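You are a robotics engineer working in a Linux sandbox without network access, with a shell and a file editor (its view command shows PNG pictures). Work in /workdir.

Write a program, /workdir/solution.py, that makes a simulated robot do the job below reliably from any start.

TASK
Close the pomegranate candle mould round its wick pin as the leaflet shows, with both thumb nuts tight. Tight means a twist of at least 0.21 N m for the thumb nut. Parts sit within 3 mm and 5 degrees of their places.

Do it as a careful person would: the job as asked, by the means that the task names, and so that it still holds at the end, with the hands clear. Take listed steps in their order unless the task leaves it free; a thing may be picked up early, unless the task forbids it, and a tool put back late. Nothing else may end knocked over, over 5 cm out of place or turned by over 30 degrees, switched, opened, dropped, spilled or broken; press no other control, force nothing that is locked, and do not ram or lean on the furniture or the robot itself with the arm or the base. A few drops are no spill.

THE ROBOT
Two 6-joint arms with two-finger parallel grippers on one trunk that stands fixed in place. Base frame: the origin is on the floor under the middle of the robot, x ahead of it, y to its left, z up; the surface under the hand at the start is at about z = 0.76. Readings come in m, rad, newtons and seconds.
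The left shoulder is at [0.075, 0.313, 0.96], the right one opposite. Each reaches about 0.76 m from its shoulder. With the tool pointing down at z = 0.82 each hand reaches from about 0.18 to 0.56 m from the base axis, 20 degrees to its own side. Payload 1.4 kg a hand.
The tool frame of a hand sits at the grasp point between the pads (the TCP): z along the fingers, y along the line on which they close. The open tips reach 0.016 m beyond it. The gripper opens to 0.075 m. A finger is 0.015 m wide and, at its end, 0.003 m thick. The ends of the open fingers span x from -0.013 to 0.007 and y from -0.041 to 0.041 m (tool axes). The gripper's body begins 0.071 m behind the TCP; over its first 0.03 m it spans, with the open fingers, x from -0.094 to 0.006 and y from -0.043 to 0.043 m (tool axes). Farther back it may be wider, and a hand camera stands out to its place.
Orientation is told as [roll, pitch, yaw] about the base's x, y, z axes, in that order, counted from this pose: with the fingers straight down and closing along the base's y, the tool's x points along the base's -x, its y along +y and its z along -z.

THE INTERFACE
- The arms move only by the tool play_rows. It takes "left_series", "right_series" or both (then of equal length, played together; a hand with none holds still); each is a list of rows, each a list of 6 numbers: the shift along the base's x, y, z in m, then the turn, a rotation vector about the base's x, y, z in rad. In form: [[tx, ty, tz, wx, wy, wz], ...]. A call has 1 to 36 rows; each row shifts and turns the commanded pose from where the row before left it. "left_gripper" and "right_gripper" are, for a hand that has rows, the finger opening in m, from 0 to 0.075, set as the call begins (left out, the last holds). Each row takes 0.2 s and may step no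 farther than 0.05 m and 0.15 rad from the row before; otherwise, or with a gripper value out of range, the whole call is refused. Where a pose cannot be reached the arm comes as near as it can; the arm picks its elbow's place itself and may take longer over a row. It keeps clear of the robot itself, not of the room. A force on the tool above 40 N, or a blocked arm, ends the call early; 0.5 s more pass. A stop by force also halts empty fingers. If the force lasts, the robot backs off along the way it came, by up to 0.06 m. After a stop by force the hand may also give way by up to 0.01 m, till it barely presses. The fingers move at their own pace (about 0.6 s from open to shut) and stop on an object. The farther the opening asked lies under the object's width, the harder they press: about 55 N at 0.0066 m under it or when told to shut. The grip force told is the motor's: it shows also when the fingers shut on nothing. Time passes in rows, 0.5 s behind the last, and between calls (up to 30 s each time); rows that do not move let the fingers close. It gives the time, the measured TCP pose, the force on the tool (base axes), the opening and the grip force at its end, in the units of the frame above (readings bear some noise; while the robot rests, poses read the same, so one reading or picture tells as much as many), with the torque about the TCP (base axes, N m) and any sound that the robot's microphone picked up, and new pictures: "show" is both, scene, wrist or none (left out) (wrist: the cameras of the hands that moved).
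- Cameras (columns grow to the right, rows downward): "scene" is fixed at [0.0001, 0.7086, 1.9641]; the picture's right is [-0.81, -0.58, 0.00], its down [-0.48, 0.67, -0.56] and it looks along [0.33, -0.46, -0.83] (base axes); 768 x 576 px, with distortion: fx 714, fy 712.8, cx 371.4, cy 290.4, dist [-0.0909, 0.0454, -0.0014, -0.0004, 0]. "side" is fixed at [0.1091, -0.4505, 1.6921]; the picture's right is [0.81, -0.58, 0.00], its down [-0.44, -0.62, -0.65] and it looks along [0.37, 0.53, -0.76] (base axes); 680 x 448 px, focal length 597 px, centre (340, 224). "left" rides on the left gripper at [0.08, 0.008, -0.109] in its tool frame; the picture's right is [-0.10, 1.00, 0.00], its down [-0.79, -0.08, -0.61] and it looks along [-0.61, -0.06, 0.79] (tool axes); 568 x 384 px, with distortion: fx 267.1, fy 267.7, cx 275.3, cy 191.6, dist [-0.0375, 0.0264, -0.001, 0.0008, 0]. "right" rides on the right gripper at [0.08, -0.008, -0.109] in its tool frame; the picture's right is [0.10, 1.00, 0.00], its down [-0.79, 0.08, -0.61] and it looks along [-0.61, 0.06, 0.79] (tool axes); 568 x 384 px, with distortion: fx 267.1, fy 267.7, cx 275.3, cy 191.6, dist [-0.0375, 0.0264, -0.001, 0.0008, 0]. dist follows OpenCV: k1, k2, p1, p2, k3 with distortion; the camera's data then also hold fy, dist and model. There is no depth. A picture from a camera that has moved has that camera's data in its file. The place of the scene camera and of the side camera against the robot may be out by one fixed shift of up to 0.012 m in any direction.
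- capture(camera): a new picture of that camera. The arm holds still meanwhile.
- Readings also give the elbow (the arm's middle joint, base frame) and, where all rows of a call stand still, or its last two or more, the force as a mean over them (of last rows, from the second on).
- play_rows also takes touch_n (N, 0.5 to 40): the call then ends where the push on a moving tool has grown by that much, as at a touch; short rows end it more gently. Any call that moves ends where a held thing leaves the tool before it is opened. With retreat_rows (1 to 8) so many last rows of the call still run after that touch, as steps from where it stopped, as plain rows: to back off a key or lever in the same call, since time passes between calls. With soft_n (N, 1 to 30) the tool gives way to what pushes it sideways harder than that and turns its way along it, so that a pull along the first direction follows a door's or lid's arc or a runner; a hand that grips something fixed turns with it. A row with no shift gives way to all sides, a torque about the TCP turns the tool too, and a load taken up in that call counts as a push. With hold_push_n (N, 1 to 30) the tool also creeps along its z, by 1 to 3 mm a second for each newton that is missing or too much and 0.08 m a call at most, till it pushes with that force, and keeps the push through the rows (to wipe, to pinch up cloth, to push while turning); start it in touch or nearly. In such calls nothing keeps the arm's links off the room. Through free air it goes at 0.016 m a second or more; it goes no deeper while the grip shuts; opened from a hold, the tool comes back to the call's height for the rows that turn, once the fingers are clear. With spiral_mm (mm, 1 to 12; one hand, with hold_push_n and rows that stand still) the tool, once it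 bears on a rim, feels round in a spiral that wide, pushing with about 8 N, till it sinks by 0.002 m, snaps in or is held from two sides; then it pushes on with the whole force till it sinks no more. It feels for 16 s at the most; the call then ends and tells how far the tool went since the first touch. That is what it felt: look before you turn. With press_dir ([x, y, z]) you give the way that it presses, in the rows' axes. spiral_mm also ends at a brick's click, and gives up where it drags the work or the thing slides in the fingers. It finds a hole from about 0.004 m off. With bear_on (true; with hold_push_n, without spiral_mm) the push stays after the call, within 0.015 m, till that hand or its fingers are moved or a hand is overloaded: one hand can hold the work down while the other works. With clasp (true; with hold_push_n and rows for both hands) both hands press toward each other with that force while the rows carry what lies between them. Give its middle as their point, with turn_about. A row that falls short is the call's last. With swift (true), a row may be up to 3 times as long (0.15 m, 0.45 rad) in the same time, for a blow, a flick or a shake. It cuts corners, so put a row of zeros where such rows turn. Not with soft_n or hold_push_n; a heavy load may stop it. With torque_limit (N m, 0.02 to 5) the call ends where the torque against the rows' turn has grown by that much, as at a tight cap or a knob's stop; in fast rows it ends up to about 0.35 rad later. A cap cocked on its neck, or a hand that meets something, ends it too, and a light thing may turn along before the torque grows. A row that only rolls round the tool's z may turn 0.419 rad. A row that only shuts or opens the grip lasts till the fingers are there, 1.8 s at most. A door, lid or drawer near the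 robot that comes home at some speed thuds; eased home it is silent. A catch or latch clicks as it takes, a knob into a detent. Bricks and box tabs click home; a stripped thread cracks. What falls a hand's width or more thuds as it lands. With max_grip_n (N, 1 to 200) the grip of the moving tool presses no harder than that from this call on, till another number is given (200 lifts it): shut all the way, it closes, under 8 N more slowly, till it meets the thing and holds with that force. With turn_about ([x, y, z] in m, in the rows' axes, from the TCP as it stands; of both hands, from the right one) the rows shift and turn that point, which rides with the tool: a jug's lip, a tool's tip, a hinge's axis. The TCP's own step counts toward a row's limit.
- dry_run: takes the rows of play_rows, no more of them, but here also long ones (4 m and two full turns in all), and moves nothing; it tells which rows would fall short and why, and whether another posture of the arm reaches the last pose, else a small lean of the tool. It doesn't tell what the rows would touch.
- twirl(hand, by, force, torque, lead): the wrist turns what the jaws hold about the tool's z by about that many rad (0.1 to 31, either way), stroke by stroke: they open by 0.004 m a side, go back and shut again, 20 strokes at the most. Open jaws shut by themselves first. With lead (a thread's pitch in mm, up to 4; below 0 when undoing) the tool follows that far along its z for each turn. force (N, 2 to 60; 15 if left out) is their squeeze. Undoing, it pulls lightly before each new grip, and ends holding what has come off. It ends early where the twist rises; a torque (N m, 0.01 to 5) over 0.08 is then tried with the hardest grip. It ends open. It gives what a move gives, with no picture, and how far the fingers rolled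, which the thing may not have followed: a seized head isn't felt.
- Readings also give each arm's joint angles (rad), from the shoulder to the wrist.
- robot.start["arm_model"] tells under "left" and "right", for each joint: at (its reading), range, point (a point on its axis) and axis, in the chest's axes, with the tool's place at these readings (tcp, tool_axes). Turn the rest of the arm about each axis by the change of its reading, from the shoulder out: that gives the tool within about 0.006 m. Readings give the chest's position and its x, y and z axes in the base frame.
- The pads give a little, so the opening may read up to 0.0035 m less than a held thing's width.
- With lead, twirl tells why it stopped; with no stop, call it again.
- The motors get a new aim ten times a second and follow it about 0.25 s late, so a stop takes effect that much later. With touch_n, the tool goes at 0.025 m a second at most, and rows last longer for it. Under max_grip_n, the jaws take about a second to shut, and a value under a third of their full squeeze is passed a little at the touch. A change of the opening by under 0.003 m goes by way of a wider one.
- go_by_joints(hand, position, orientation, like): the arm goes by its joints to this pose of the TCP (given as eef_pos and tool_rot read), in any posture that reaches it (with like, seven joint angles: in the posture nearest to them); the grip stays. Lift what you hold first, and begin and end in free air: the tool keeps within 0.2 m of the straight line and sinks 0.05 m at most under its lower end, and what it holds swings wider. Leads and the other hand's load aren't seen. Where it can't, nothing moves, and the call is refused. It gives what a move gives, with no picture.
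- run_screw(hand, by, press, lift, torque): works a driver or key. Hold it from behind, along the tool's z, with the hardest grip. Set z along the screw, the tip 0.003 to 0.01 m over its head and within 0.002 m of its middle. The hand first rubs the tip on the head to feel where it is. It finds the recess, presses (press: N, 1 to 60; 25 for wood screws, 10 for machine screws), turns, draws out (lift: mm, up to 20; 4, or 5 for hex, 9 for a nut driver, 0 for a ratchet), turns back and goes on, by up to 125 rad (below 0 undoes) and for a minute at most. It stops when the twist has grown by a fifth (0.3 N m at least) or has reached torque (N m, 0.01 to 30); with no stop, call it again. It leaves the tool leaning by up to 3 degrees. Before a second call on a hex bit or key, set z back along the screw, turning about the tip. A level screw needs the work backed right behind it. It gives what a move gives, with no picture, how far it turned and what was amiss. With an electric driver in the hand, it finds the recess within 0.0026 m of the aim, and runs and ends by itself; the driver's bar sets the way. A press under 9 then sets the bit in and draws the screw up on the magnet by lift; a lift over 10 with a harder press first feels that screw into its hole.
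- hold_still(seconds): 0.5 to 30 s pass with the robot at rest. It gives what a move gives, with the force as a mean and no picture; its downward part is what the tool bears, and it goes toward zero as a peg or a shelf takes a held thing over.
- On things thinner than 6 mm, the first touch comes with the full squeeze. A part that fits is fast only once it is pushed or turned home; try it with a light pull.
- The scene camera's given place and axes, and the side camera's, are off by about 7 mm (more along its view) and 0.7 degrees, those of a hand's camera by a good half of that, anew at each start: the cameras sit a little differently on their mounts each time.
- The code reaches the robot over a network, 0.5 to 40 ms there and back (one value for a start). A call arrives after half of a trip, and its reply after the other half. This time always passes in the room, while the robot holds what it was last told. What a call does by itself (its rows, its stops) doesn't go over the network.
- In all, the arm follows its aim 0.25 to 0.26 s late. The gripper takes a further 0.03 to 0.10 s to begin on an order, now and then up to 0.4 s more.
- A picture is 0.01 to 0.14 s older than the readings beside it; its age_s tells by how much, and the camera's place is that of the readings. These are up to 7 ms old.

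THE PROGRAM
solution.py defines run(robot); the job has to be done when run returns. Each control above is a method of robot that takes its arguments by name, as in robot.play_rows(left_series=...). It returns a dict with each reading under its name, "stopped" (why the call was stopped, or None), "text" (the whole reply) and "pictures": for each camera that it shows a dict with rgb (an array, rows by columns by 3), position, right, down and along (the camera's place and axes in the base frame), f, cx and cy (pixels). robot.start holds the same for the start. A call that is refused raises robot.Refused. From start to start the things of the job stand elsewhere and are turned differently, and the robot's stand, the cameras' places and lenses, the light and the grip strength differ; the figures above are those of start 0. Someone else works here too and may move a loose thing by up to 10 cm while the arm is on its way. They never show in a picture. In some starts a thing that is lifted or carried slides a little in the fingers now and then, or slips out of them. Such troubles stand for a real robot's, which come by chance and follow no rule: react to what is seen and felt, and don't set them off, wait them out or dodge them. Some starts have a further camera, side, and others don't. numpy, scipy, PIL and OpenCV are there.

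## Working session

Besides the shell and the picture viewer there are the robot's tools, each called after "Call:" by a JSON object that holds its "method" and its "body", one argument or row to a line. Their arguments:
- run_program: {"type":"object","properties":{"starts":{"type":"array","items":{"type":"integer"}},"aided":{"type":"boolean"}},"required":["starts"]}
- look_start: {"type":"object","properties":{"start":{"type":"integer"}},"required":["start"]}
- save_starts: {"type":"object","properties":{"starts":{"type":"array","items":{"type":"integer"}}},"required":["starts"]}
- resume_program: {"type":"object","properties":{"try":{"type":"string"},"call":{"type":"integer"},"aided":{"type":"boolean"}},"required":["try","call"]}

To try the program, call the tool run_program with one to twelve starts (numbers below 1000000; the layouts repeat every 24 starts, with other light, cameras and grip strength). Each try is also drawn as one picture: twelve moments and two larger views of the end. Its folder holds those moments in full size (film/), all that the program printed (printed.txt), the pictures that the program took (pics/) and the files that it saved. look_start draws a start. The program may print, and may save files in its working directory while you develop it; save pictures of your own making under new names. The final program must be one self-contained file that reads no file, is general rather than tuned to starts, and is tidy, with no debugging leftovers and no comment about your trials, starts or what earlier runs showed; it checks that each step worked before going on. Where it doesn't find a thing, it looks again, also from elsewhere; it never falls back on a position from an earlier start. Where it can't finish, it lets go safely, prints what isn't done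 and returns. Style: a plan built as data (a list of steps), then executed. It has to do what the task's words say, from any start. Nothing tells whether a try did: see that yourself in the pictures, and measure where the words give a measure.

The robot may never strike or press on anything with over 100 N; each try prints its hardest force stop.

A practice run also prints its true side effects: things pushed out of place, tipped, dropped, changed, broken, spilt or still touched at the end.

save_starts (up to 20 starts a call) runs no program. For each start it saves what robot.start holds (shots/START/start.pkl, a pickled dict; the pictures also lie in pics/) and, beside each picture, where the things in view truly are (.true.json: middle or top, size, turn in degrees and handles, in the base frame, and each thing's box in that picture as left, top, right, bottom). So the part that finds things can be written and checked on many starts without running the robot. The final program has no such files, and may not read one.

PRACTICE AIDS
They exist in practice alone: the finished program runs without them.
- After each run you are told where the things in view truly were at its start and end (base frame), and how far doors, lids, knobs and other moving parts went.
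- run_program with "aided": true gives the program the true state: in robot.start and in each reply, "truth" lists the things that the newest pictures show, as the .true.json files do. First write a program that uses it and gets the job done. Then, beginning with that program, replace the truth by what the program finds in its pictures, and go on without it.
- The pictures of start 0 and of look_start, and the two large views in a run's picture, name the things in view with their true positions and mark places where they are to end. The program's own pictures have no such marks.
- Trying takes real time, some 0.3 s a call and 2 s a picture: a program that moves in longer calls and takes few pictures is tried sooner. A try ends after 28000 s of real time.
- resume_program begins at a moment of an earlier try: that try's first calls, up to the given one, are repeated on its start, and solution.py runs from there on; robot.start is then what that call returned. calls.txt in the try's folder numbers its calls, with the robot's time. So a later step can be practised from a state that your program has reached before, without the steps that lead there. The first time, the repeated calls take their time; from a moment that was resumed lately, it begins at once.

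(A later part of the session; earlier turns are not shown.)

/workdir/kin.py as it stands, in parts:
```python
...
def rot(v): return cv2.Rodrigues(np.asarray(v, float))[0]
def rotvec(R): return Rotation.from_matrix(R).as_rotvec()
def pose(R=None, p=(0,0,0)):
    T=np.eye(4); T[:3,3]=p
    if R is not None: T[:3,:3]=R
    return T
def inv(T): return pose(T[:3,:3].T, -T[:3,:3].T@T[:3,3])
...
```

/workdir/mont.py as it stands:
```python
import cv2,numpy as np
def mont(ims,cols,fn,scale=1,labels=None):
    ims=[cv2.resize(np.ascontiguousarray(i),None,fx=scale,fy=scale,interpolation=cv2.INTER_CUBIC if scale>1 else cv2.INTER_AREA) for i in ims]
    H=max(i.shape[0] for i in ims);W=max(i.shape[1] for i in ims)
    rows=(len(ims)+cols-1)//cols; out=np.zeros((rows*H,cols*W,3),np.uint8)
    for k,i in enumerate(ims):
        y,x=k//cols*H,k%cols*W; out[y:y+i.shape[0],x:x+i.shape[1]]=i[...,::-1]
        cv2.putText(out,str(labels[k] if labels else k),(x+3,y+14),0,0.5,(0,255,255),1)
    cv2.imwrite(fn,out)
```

View /workdir/v/a.png

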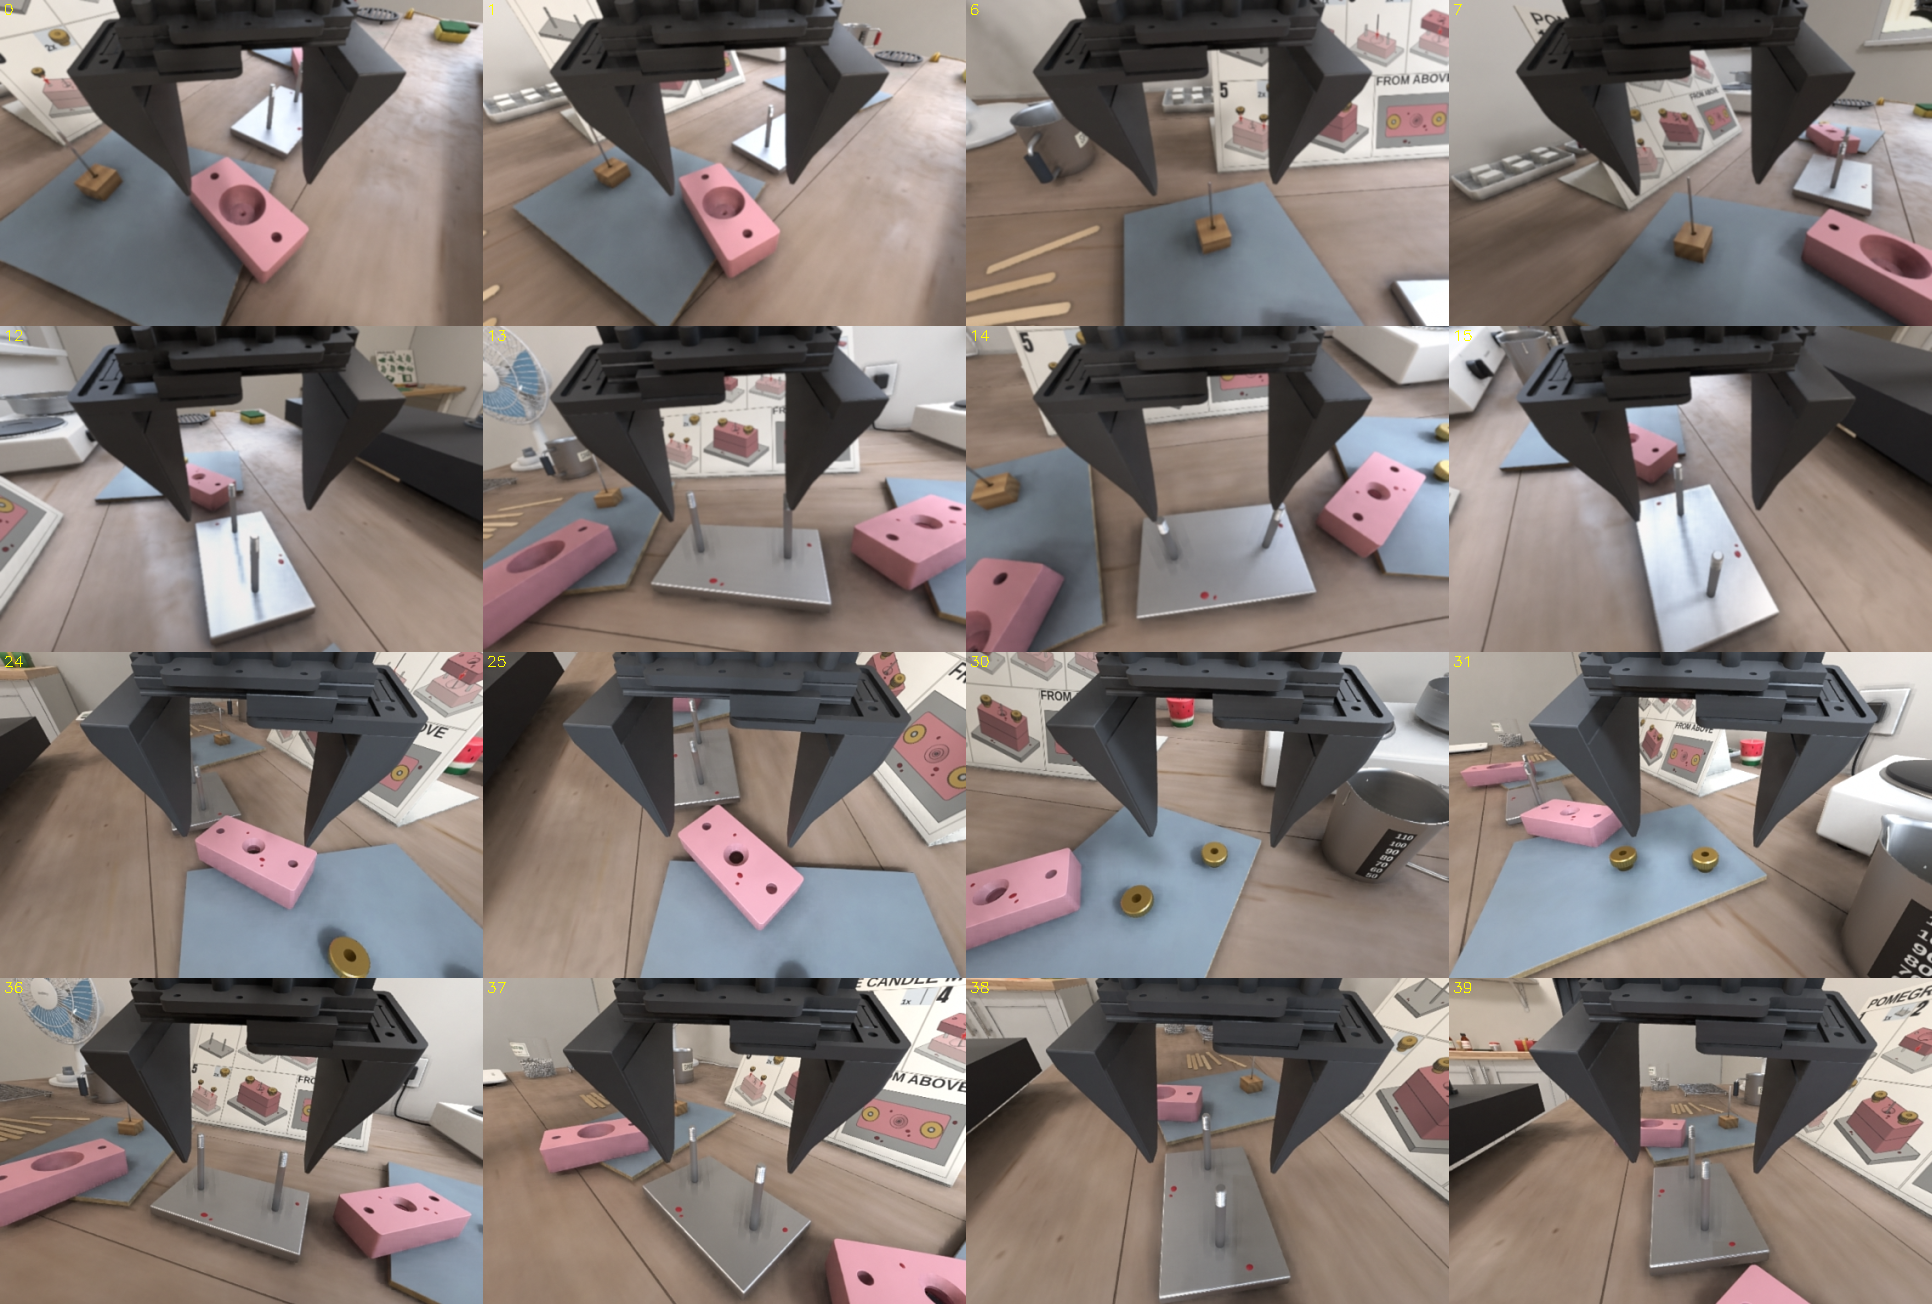

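```bash
cd /workdir; cat > geo.py <<'E'
from kin import *
import pickle,json
def camT(p): return pose(Rotation.from_matrix(np.array([p['right'],p['down'],p['along']]).T).as_matrix(),p['position'])
def proj(p,Pc):
    Pc=np.atleast_2d(Pc); x=Pc[:,0]/Pc[:,2]; y=Pc[:,1]/Pc[:,2]
    k1,k2,p1,p2,k3=p.get('dist',np.zeros(5)); r=x*x+y*y; g=1+r*(k1+r*(k2+r*k3))
    return np.c_[p['f']*(x*g+2*p1*x*y+p2*(r+2*x*x))+p['cx'],p.get('fy',p['f'])*(y*g+p1*(r+2*y*y)+2*p2*x*y)+p['cy']]
def tr(T,P): return np.asarray(P)@T[:3,:3].T+T[:3,3]
def crop(p,c,half,s=5):
    u=proj(p,tr(inv(camT(p)),[c]))[0]
    im=cv2.getRectSubPix(p['rgb'],(2*half,2*half),(round(u[0])+.5,round(u[1])+.5))
    return im[::-1,::-1]
E
python3 -c "
from geo import *
from mont import *
L=pickle.load(open('runs/005_start3/log.pkl','rb'))['log']
P=[l['r']['pictures'][l['h']] for l in L if l['r'].get('pictures')]
ims=[crop(P[i],[.455,.069,.8],75) for i in (15,37,38)]+[crop(P[i],[.406,.265,.8],75) for i in (0,)]+[crop(P[i],[.482,-.105,.8],75) for i in (25,)]+[crop(P[i],[.54,-.257,.78],75) for i in (31,)]
mont(ims,3,'v/a.png',4)
"
```

```text
(no output)
```

View /workdir/v/a.png

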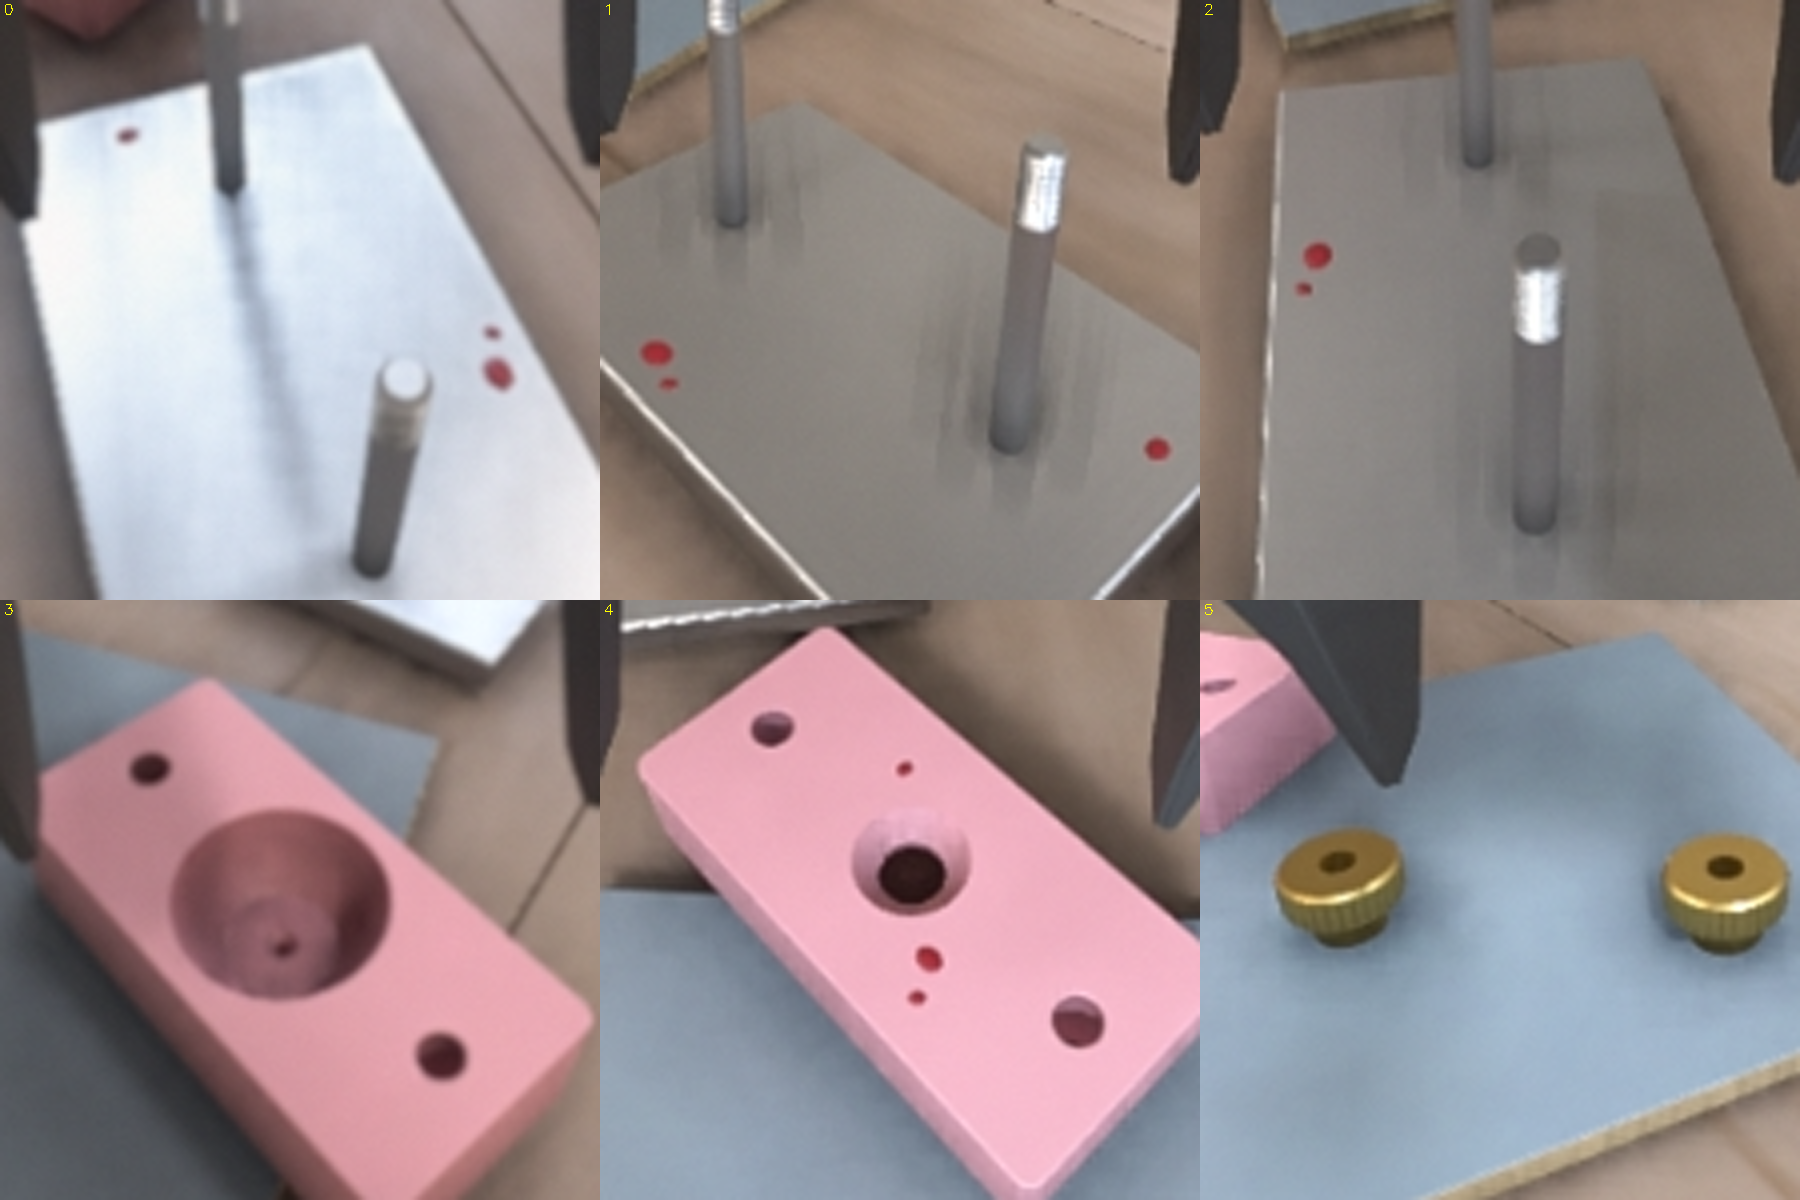

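```bash
cd /workdir; cat > cal.py <<'E'
from geo import *
from mont import *
from scipy.optimize import least_squares
import sys
def rz(a): return rot([0,0,a])
G0=dict(pl=80,pw=50,pt=11,sx=44,sr=4,st=85, L=61,W=29,hl=34,hu=30,hx=44,hr=5,cr=23,fr=11,ux=44,ur=5,
  d1x=-15,d1y=-41,d1r=3.3,d2x=-8,d2y=-44,d2r=1.7,d3x=68,d3y=25,d3r=2.5, e1x=14,e1y=-10,e1r=2.3,e2x=19,e2y=-16,e2r=1.5,e3x=-14,e3y=13,e3r=1.5, pz=10,pr=2)
def circ(c,r,n):
    a=np.arange(n)*2*np.pi/n; return np.array(c)+r*np.c_[np.cos(a),np.sin(a),0*a], np.c_[-np.sin(a),np.cos(a),0*a]
def seg(a,b,n):
    a=np.array(a,float);b=np.array(b,float); return a+np.linspace(0,1,n)[:,None]*(b-a), np.tile((b-a)/np.linalg.norm(b-a),(n,1))
def box(L,W,z0,z1,eye,m=6,n=14):
    out=[]
    for sx,sy in((1,0),(-1,0),(0,1),(0,-1)):
        a=np.array([sx*L+sy*(L-m),sy*W+sx*(W-m)]);b=np.array([sx*L-sy*(L-m),sy*W-sx*(W-m)])
        k=n if sx else 2*n
        out.append(seg([*a,z1],[*b,z1],k))
        if sx*eye[0]+sy*eye[1]>(L if sx else W)+25: out.append(seg([*a,z0],[*b,z0],k//2))
    return out
def cyl(c,r,z0,z1,eye,n):
    d=eye[:2]-c; d/=np.linalg.norm(d); s=np.array([-d[1],d[0]])
    return [seg([*(c+k*r*s),z0],[*(c+k*r*s),z1],n) for k in(1,-1)]
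def model(name,g,eye):
    eye=eye*1000
    if name=='plate':
        o=box(g['pl'],g['pw'],0,g['pt'],eye)
        for s in(1,-1): o+=cyl(np.array([s*g['sx'],0.]),g['sr'],16,82,eye,16)
        for k in '123': o.append(circ([g['d%sx'%k],g['d%sy'%k],g['pt']],g['d%sr'%k],12))
    elif name=='lower':
        o=box(g['L'],g['W'],0,g['hl'],eye)+[circ([s*g['hx'],0,g['hl']],g['hr'],20) for s in(1,-1)]+[circ([0,0,g['hl']],g['cr'],50)]
    else:
        o=box(g['L'],g['W'],0,g['hu'],eye)+[circ([s*g['ux'],0,g['hu']],g['ur'],20) for s in(1,-1)]+[circ([0,0,g['hu']],g['fr'],30)]
        for k in '123': o.append(circ([g['e%sx'%k],g['e%sy'%k],g['hu']],g['e%sr'%k],10))
    return np.vstack([a for a,b in o])/1000,np.vstack([b for a,b in o])
def samp(p,T,P,D):
    Pc=tr(T,P); u=proj(p,Pc); t=proj(p,Pc+1e-4*D@T[:3,:3].T)-u; t/=np.linalg.norm(t,axis=1)[:,None]
    ok=(Pc[:,2]>.03)&(np.abs(Pc[:,0])<1.2*Pc[:,2])&(np.abs(Pc[:,1])<.9*Pc[:,2])&(u[:,0]>3)&(u[:,1]>3)&(u[:,0]<564)&(u[:,1]<380)
    return u,np.c_[-t[:,1],t[:,0]],ok
def search(p,u,n,R):
    t=np.arange(-R-1,R+1.01,.5); xy=(u[:,None]+t[None,:,None]*n[:,None]).astype(np.float32)
    pr=cv2.remap(p['f32'],xy[...,0],xy[...,1],cv2.INTER_CUBIC,borderMode=cv2.BORDER_REPLICATE)
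    g=np.linalg.norm(pr[:,2:]-pr[:,:-2],axis=2); t=t[1:-1]
    pk=(g[:,1:-1]>=g[:,2:])&(g[:,1:-1]>g[:,:-2]); sc=pk*np.sqrt(g[:,1:-1])*np.exp(-.5*(t[1:-1]/R)**2*2)
    j=sc.argmax(1)+1; i=np.arange(len(u)); a,b,c=g[i,j-1],g[i,j],g[i,j+1]
    return t[j]+.5*np.clip(.5*(a-c)/(a-2*b+c-1e-6),-1,1), b*(sc.max(1)>0)
def coarse(p,C,objs,g):
    gx=cv2.Sobel(p['blur'],-1,1,0)/8; gy=cv2.Sobel(p['blur'],-1,0,1)/8
    Jxx=(gx*gx).sum(2);Jyy=(gy*gy).sum(2);Jxy=(gx*gy).sum(2); m=Jxx+Jyy+9
    A=cv2.GaussianBlur((Jxx-Jyy)/m*~p['mask'],(0,0),1);B=cv2.GaussianBlur(2*Jxy/m*~p['mask'],(0,0),1)
    Ps=[];Ds=[]
    for n,T in objs.items():
        P,D=model(n,g,tr(inv(T),C[:3,3])); Ps.append(tr(T,P));Ds.append(D@T[:3,:3].T)
    P=np.vstack(Ps)[::2];D=np.vstack(Ds)[::2]; best=(-1,)
    for roll in np.radians(np.arange(-6,6.1,1.5)):
      for ax in np.radians(np.arange(-6,6.1,2)):
        for ay in np.radians(np.arange(-6,6.1,2)):
          C2=C@pose(rot([ax,ay,roll])); u,n,ok=samp(p,inv(C2),P,D); u=u[ok].round().astype(int);n=n[ok]
          s=np.arange(-4,5,2); X=np.clip(u[:,0,None,None]+s[None,None],0,567);Y=np.clip(u[:,1,None,None]+s[None,:,None],0,383)
          sc=(A[Y,X]*(n[:,0]**2-n[:,1]**2)[:,None,None]+B[Y,X]*(2*n[:,0]*n[:,1])[:,None,None]).sum(0)
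          k=np.unravel_index(sc.argmax(),sc.shape)
          if sc[k]>best[0]: best=(sc[k],C2@pose(rot([s[k[0]]/267,-s[k[1]]/267,0])))
    return best[1]
def upd(T,x): return T@pose(rot(x[3:6]),x[:3])
def measure(p,C,objs,g,R):
    out=[]
    for nm,T in objs.items():
        eye=tr(inv(T),C[:3,3])
        if np.linalg.norm(eye)>.42: continue
        P,D=model(nm,g,eye); u,n,ok=samp(p,inv(C)@T,P,D)
        ui=np.clip(u.round().astype(int),0,[567,383]); ok&=~p['mask'][ui[:,1],ui[:,0]]
        if ok.sum()<10: continue
        t,m=search(p,u[ok],n[ok],R); k=m>5; idx=np.where(ok)[0][k]
        out.append((nm,eye,idx,(u[ok]+t[:,None]*n[ok])[k],n[ok][k]))
    return out
def resid(p,C,objs,g,M):
    return np.concatenate([((proj(p,tr(inv(C)@objs[nm],model(nm,g,eye)[0][idx]))-v)*n).sum(1) for nm,eye,idx,v,n in M]+[[]])
def draw(p,C,objs,g,s=2):
    im=cv2.resize(p['rgb'],None,fx=s,fy=s,interpolation=cv2.INTER_CUBIC)
    for nm,T in objs.items():
        P,D=model(nm,g,tr(inv(T),C[:3,3])); u,n,ok=samp(p,inv(C)@T,P,D)
        for q in u[ok]: cv2.circle(im,tuple(((q+.5)*s).astype(int)),1 if s<4 else 1,(0,255,0),-1)
    return im[::-1,::-1]
def load(run):
    d=pickle.load(open(run+'/log.pkl','rb')); V=[]
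    for l in d['log']:
        if l['r'].get('pictures'):
            p=l['r']['pictures'][l['h']]; p['h']=l['h']; p['tag']=l['tag']; p['r']=l['r']; p['f32']=p['rgb'].astype(np.float32); p['blur']=cv2.GaussianBlur(p['f32'],(0,0),1.2); V.append(p)
    for h in('left','right'):
        W=[p for p in V if p['h']==h]; mx=np.percentile([p['rgb'].max(2) for p in W],60,axis=0)
        m=cv2.dilate((mx<115).astype(np.uint8),np.ones((7,7)))>0
        for p in W: p['mask']=m
    tt={t['name']:t for t in d['start']['truth']}
    objs={k:pose(rz(np.radians(tt[n]['yaw'])),[*tt[n]['centre'][:2],tt[n]['foot_top_z'][0]]) for k,n in(('plate','mould clamp plate'),('lower','lower mould half'),('upper','upper mould half'))}
    return d,V,objs
if __name__=='__main__':
    d,V,objs=load(sys.argv[1]); g=dict(G0); Cs=[]
    for p in V:
        C=coarse(p,camT(p),objs,g)
        for R in(6,4,3,2):
            M=measure(p,C,objs,g,R)
            r=least_squares(lambda x:np.r_[resid(p,upd(C,x),objs,g,M),x[:3]*100],np.zeros(6),loss='cauchy',f_scale=R/3,x_scale=.003,max_nfev=8); C=upd(C,r.x)
        Cs.append(C); E=inv(camT(p))@C
        print(p['h'],p['tag'][:8],len(r.fun),np.round(np.median(np.abs(r.fun)),2),np.round(E[:3,3]*1000,1),np.round(np.degrees(rotvec(E[:3,:3])),1))
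    pickle.dump(Cs,open(sys.argv[1]+'/Cs.pkl','wb'))
    mont([draw(V[i],Cs[i],objs,g) for i in (0,14,25,37)],2,'v/a.png',.8)
E
time python3 cal.py runs/005_start3
```

```text
left lower mo 308 0.27 [ 5.1  1.6 -0.6] [ 0.1 -2.6  1. ]
left lower mo 275 0.19 [ 5.8  1.9 -0.7] [ 0.4 -3.1  0.9]
left lower mo 266 0.18 [ 7.9  1.7 -1. ] [ 0.1 -3.2  1. ]
left lower mo 327 0.26 [ 2.2  2.4 -2.3] [ 0.9 -1.9  1.9]
left lower mo 288 0.32 [ 5.4  2.1 -3.4] [ 1.8 -1.3  3.3]
left lower mo 186 0.15 [6.2 0.2 1.6] [-1.1 -2.5  0.9]
left wick pin 34 0.4 [-2.4 -8.8  0.4] [ 3.5 -1.7 -2.2]
left wick pin 125 0.16 [5.  0.3 1.4] [-0.5 -2.4  0.6]
left wick pin 4 0.0 [-0.6 -1.3 -0.8] [ 7.2  6.2 -5.9]
left wick pin 3 0.0 [0. 0. 0.] [-6.8 -5.1 -6.1]
left wick pin 116 0.12 [ 3.1 -1.1 -0.1] [-0.4 -2.3  0.6]
left wick pin 8 0.13 [-0.3 -0.8 -0.4] [15.2 -0.8  1.3]
left mould cl 328 0.33 [ 5.4  0.6 -2.3] [-0.3 -1.9  0.8]
left mould cl 444 0.63 [7.3 0.5 2.7] [ 1.7 -0.7  3.5]
left mould cl 319 0.72 [ 0.6 -4.9 -1.9] [-0.3  0.2  1.6]
left mould cl 231 0.36 [11.  -6.5 -3.7] [-0.7 -3.4  0.4]
left mould cl 384 0.67 [11.7  4.1  2.1] [ 2.7 -1.6  2.4]
left mould cl 489 0.61 [7.2 4.4 2.9] [ 2.2 -0.6  3.3]
left mould cl 350 0.24 [ 8.8 -1.1 -3.5] [ 0.  -2.9  0.9]
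left mould cl 316 0.64 [ 1.8 -3.3 -0.7] [ 0.2 -0.8  1.8]
left mould cl 183 0.3 [ 3.2 -5.6 -1. ] [ 0.6 -1.   1.6]
left mould cl 348 0.42 [13.4  2.3  0.4] [ 2.7 -2.3  1.4]
left mould cl 241 0.36 [ 1.6 -5.  -1.9] [ 0.2 -1.1  1.6]
left mould cl 342 0.36 [ 5.6 -1.9 -1.8] [ 0.7 -1.7  0.9]
right upper mo 288 0.28 [-3.6  1.4 -3.6] [2.3 1.1 2.4]
right upper mo 304 0.29 [-1.3 -1.1  0.4] [1.6 0.8 1.7]
right upper mo 338 0.27 [-3.7 -0.4 -3.3] [2.  1.4 2.5]
right upper mo 311 0.49 [-6.3  1.6  1.7] [ 2.2 -0.9 -0.4]
right upper mo 332 0.32 [-7.1 -5.6  1.4] [0.3 2.7 2.7]
right upper mo 198 0.5 [-3.9 -2.9  4. ] [-0.4 -1.2 -0.6]
right thumb nu 136 0.28 [-2.4  7.8 -5.3] [ 3.3 -0.4  1. ]
right thumb nu 193 0.28 [  4.    7.5 -11.9] [ 2.4 -0.6  3.1]
right thumb nu 77 0.34 [-41.7 -14.   17.2] [-6.2 14.4  0.6]
right thumb nu 13 0.02 [-0.1  0.1  0.1] [ 1.5 -1.5 -0.4]
right thumb nu 3 0.0 [0. 0. 0.] [ 5.1  3.6 -6. ]
right thumb nu 94 0.54 [ 13.8 -25.5  -6. ] [-12.7  -9.7  -5.6]
right mould cl 512 0.48 [-13.   -1.7   3.6] [ 2.9 -0.2 -1.3]
right mould cl 407 0.53 [-8.3  6.2 -3.1] [ 4.9 -0.3  0.8]
right mould cl 236 0.21 [-7.8 -1.8 -1.6] [2.8 1.6 2.6]
right mould cl 156 0.33 [-7.4  7.5  1.5] [5.  1.1 3.4]
right mould cl 156 0.33 [-7.7  5.1 -0.1] [4.3 1.2 2.8]
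right mould cl 487 0.6 [-9.2  3.5  4.6] [ 3.3 -1.1 -0.8]
right mould cl 170 0.33 [-2.9  5.4  1.6] [3.2 1.6 2.7]
right mould cl 446 0.53 [-9.1  3.6  4.9] [ 2.9 -1.2 -1.3]
right mould cl 319 0.25 [-4.7 -3.  -0.2] [2.2 1.5 2.7]
right mould cl 429 0.62 [-9.9  1.9  3.1] [ 3.6 -0.9 -0.5]
right mould cl 376 0.48 [-8.8  7.4 -1.4] [4.7 0.1 1. ]
right mould cl 285 0.47 [-0.8 -1.1  1.3] [ 3.  -1.5  0.3]/workdir/cal.py:70: RuntimeWarning: invalid value encountered in cast
  ui=np.clip(u.round().astype(int),0,[567,383]); ok&=~p['mask'][ui[:,1],ui[:,0]]

real	0m10.688s
user	0m10.454s
sys	0m0.396s
```

View /workdir/v/a.png

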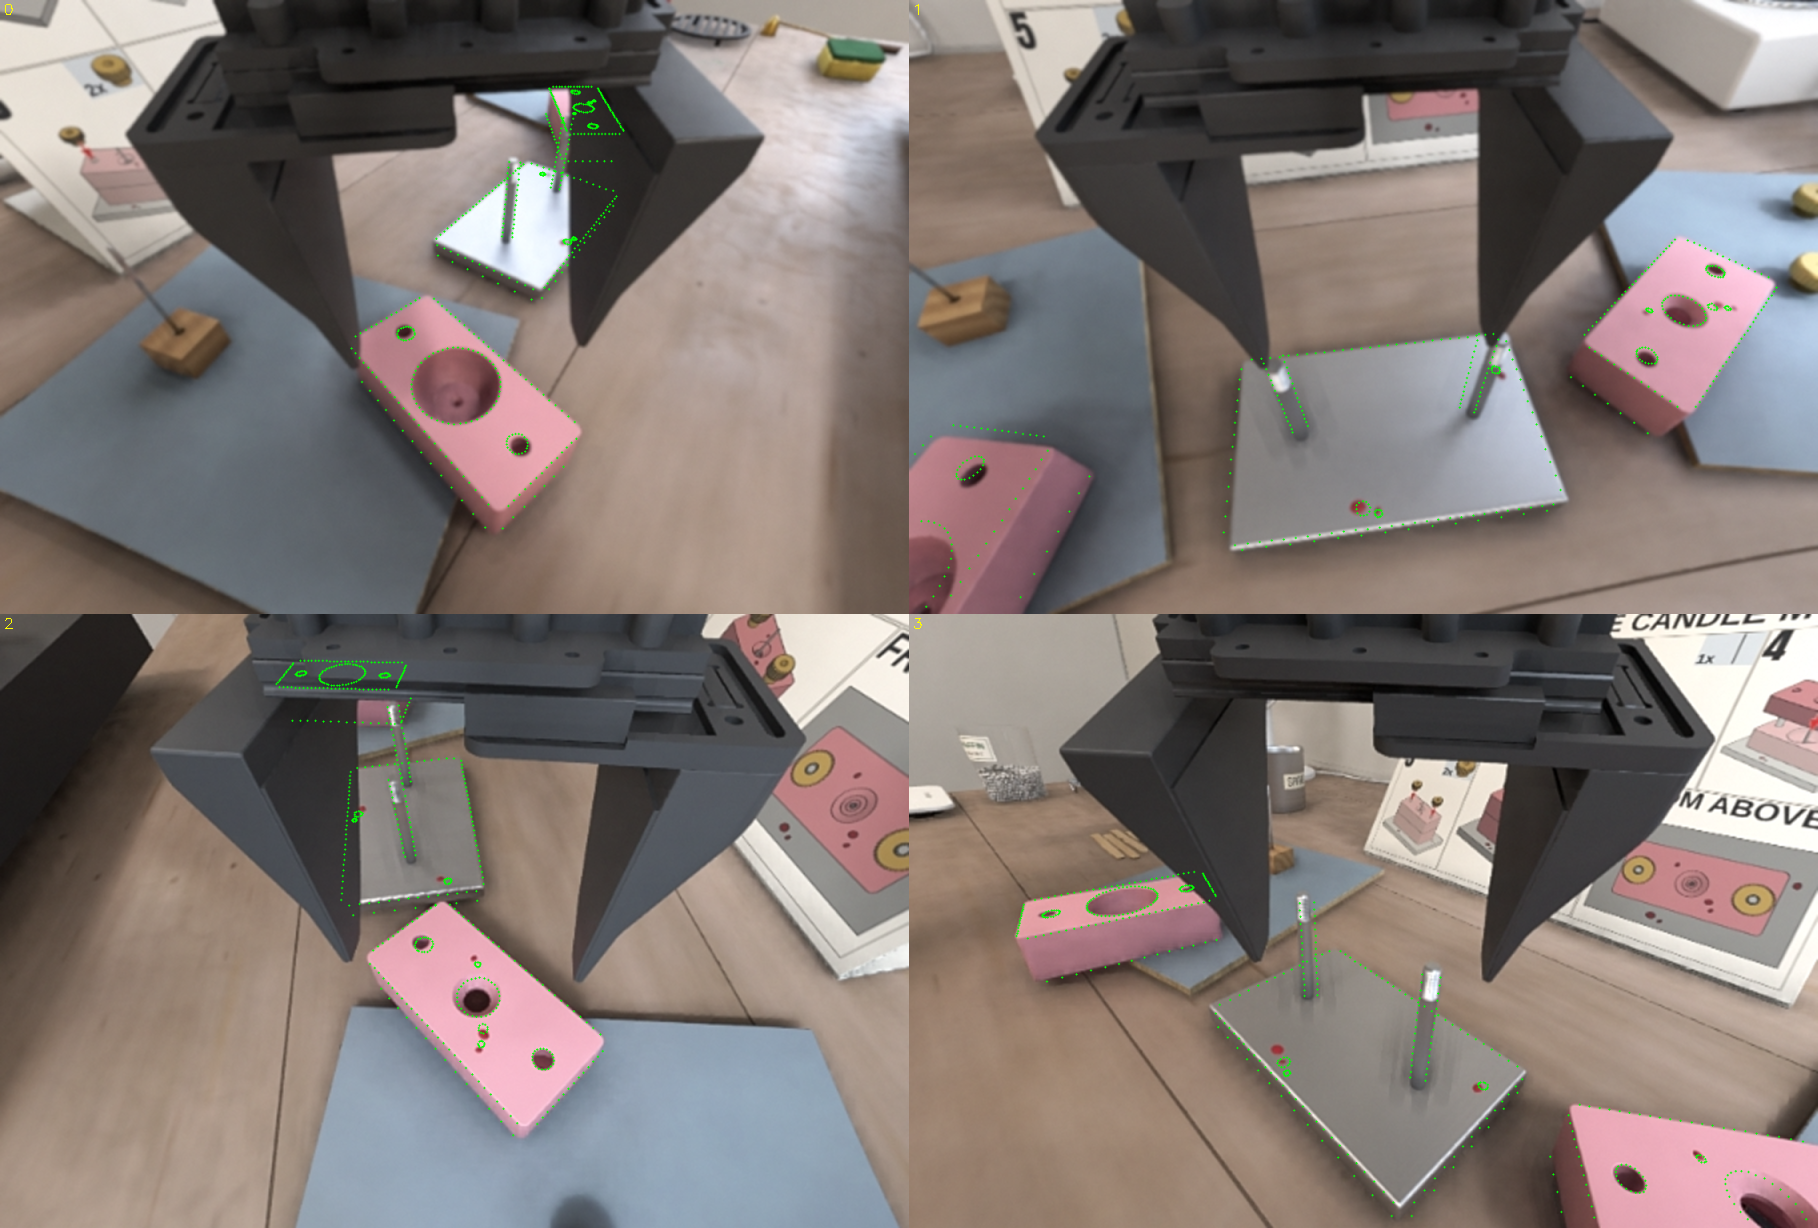

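```bash
cd /workdir; cat > cal2.py <<'E'
from cal import *
from scipy.sparse import lil_matrix
import warnings; warnings.simplefilter('ignore')
run=sys.argv[1]
d,V,objs=load(run); g=dict(G0); Cs=pickle.load(open(run+'/Cs.pkl','rb'))
g.update(d1x=-17.5,d1y=-41,d2x=-10,d2y=-43,d3x=68,d3y=22,e1x=14,e1y=-11,e2x=20,e2y=-18,e3x=-16,e3y=14,ux=45,hx=45,sx=45,pt=10)
use=[i for i,p in enumerate(V) if p['tag'][:4] not in('wick','thum')]
keys=[k for k in g if k not in('pl','st','pz','pr')]
for R in (5,4,3,2,2,1.5):
    Ms={i:measure(V[i],Cs[i],objs,g,R) for i in use}
    def unpack(x):
        g2=dict(g); 
        for k,v in zip(keys,x): g2[k]+=v*1000
        o=len(keys); ob={'plate':objs['plate'],'lower':upd(objs['lower'],x[o:o+6]),'upper':upd(objs['upper'],x[o+6:o+12])}
        return g2,ob,{i:upd(Cs[i],x[o+12+6*j:o+18+6*j]) for j,i in enumerate(use)}
    def f(x):
        g2,ob,C=unpack(x); return np.concatenate([resid(V[i],C[i],ob,g2,Ms[i]) for i in use])
    ns=[sum(len(m[2]) for m in Ms[i]) for i in use]; o=len(keys)+12; S=lil_matrix((sum(ns),o+6*len(use)),dtype=int); a=0
    for j,n in enumerate(ns): S[a:a+n,:o]=1; S[a:a+n,o+6*j:o+6*j+6]=1; a+=n
    from scipy.optimize._numdiff import approx_derivative
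    x=np.zeros(S.shape[1])
    for it in range(2):
        r=f(x); J=approx_derivative(f,x,method='2-point',abs_step=1e-6,sparsity=S).toarray(); dx=np.zeros_like(x)
        for k in range(5):
            w=1/(1+((r+J@dx)/(R/4))**2); dx=-np.linalg.solve(J.T@(J*w[:,None])+np.eye(len(x))*10,J.T@(w*r))
        x+=dx
    g,objs,C=unpack(x)
    for i in use: Cs[i]=C[i]
    print(R,np.median(np.abs(f(x))),{k:round(float(v),2) for k,v in g.items()})
for k,T in objs.items(): print(k,T[:3,3],np.degrees(rotvec(T[:3,:3])))
pickle.dump((g,objs,Cs,use),open(run+'/ba.pkl','wb'))
mont([draw(V[i],Cs[i],objs,g) for i in (0,14,25,37)],2,'v/a.png',.8)
E
time python3 cal2.py runs/005_start3 | tail -5
```

```text
2 0.15941327195005622 {'pl': 80.0, 'pw': 49.72, 'pt': 15.35, 'sx': 46.21, 'sr': 3.89, 'st': 85.0, 'L': 61.14, 'W': 29.02, 'hl': 32.91, 'hu': 29.37, 'hx': 46.12, 'hr': 4.57, 'cr': 23.0, 'fr': 12.24, 'ux': 46.18, 'ur': 4.71, 'd1x': -20.23, 'd1y': -38.9, 'd1r': 3.2, 'd2x': -11.29, 'd2y': -41.78, 'd2r': 1.46, 'd3x': 68.42, 'd3y': 20.44, 'd3r': 2.3, 'e1x': 15.5, 'e1y': -10.73, 'e1r': -0.0, 'e2x': 22.1, 'e2y': -18.84, 'e2r': 1.46, 'e3x': -17.11, 'e3y': 14.33, 'e3r': 1.68, 'pz': 10.0, 'pr': 2.0}
1.5 0.15268083495119156 {'pl': 80.0, 'pw': 49.73, 'pt': 15.39, 'sx': 46.22, 'sr': 3.9, 'st': 85.0, 'L': 61.17, 'W': 29.03, 'hl': 32.94, 'hu': 29.37, 'hx': 46.15, 'hr': 4.57, 'cr': 23.0, 'fr': 12.25, 'ux': 46.19, 'ur': 4.72, 'd1x': -20.25, 'd1y': -38.89, 'd1r': 3.18, 'd2x': -11.31, 'd2y': -41.78, 'd2r': 1.48, 'd3x': 68.41, 'd3y': 20.45, 'd3r': 2.31, 'e1x': 15.54, 'e1y': -10.73, 'e1r': 0.0, 'e2x': 22.11, 'e2y': -18.85, 'e2r': 1.46, 'e3x': -17.12, 'e3y': 14.34, 'e3r': 1.67, 'pz': 10.0, 'pr': 2.0}
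plate [0.455 0.069 0.76 ] [ -0.  -0. -92.]
lower [0.40536219 0.26570309 0.77196005] [  0.25177098  -0.13567336 -15.73506   ]
upper [ 0.48223359 -0.10669392  0.77158891] [-9.87428791e-03 -1.66140084e-01 -5.62150163e+01]
real	0m15.505s
user	0m17.543s
sys	0m0.380s
```

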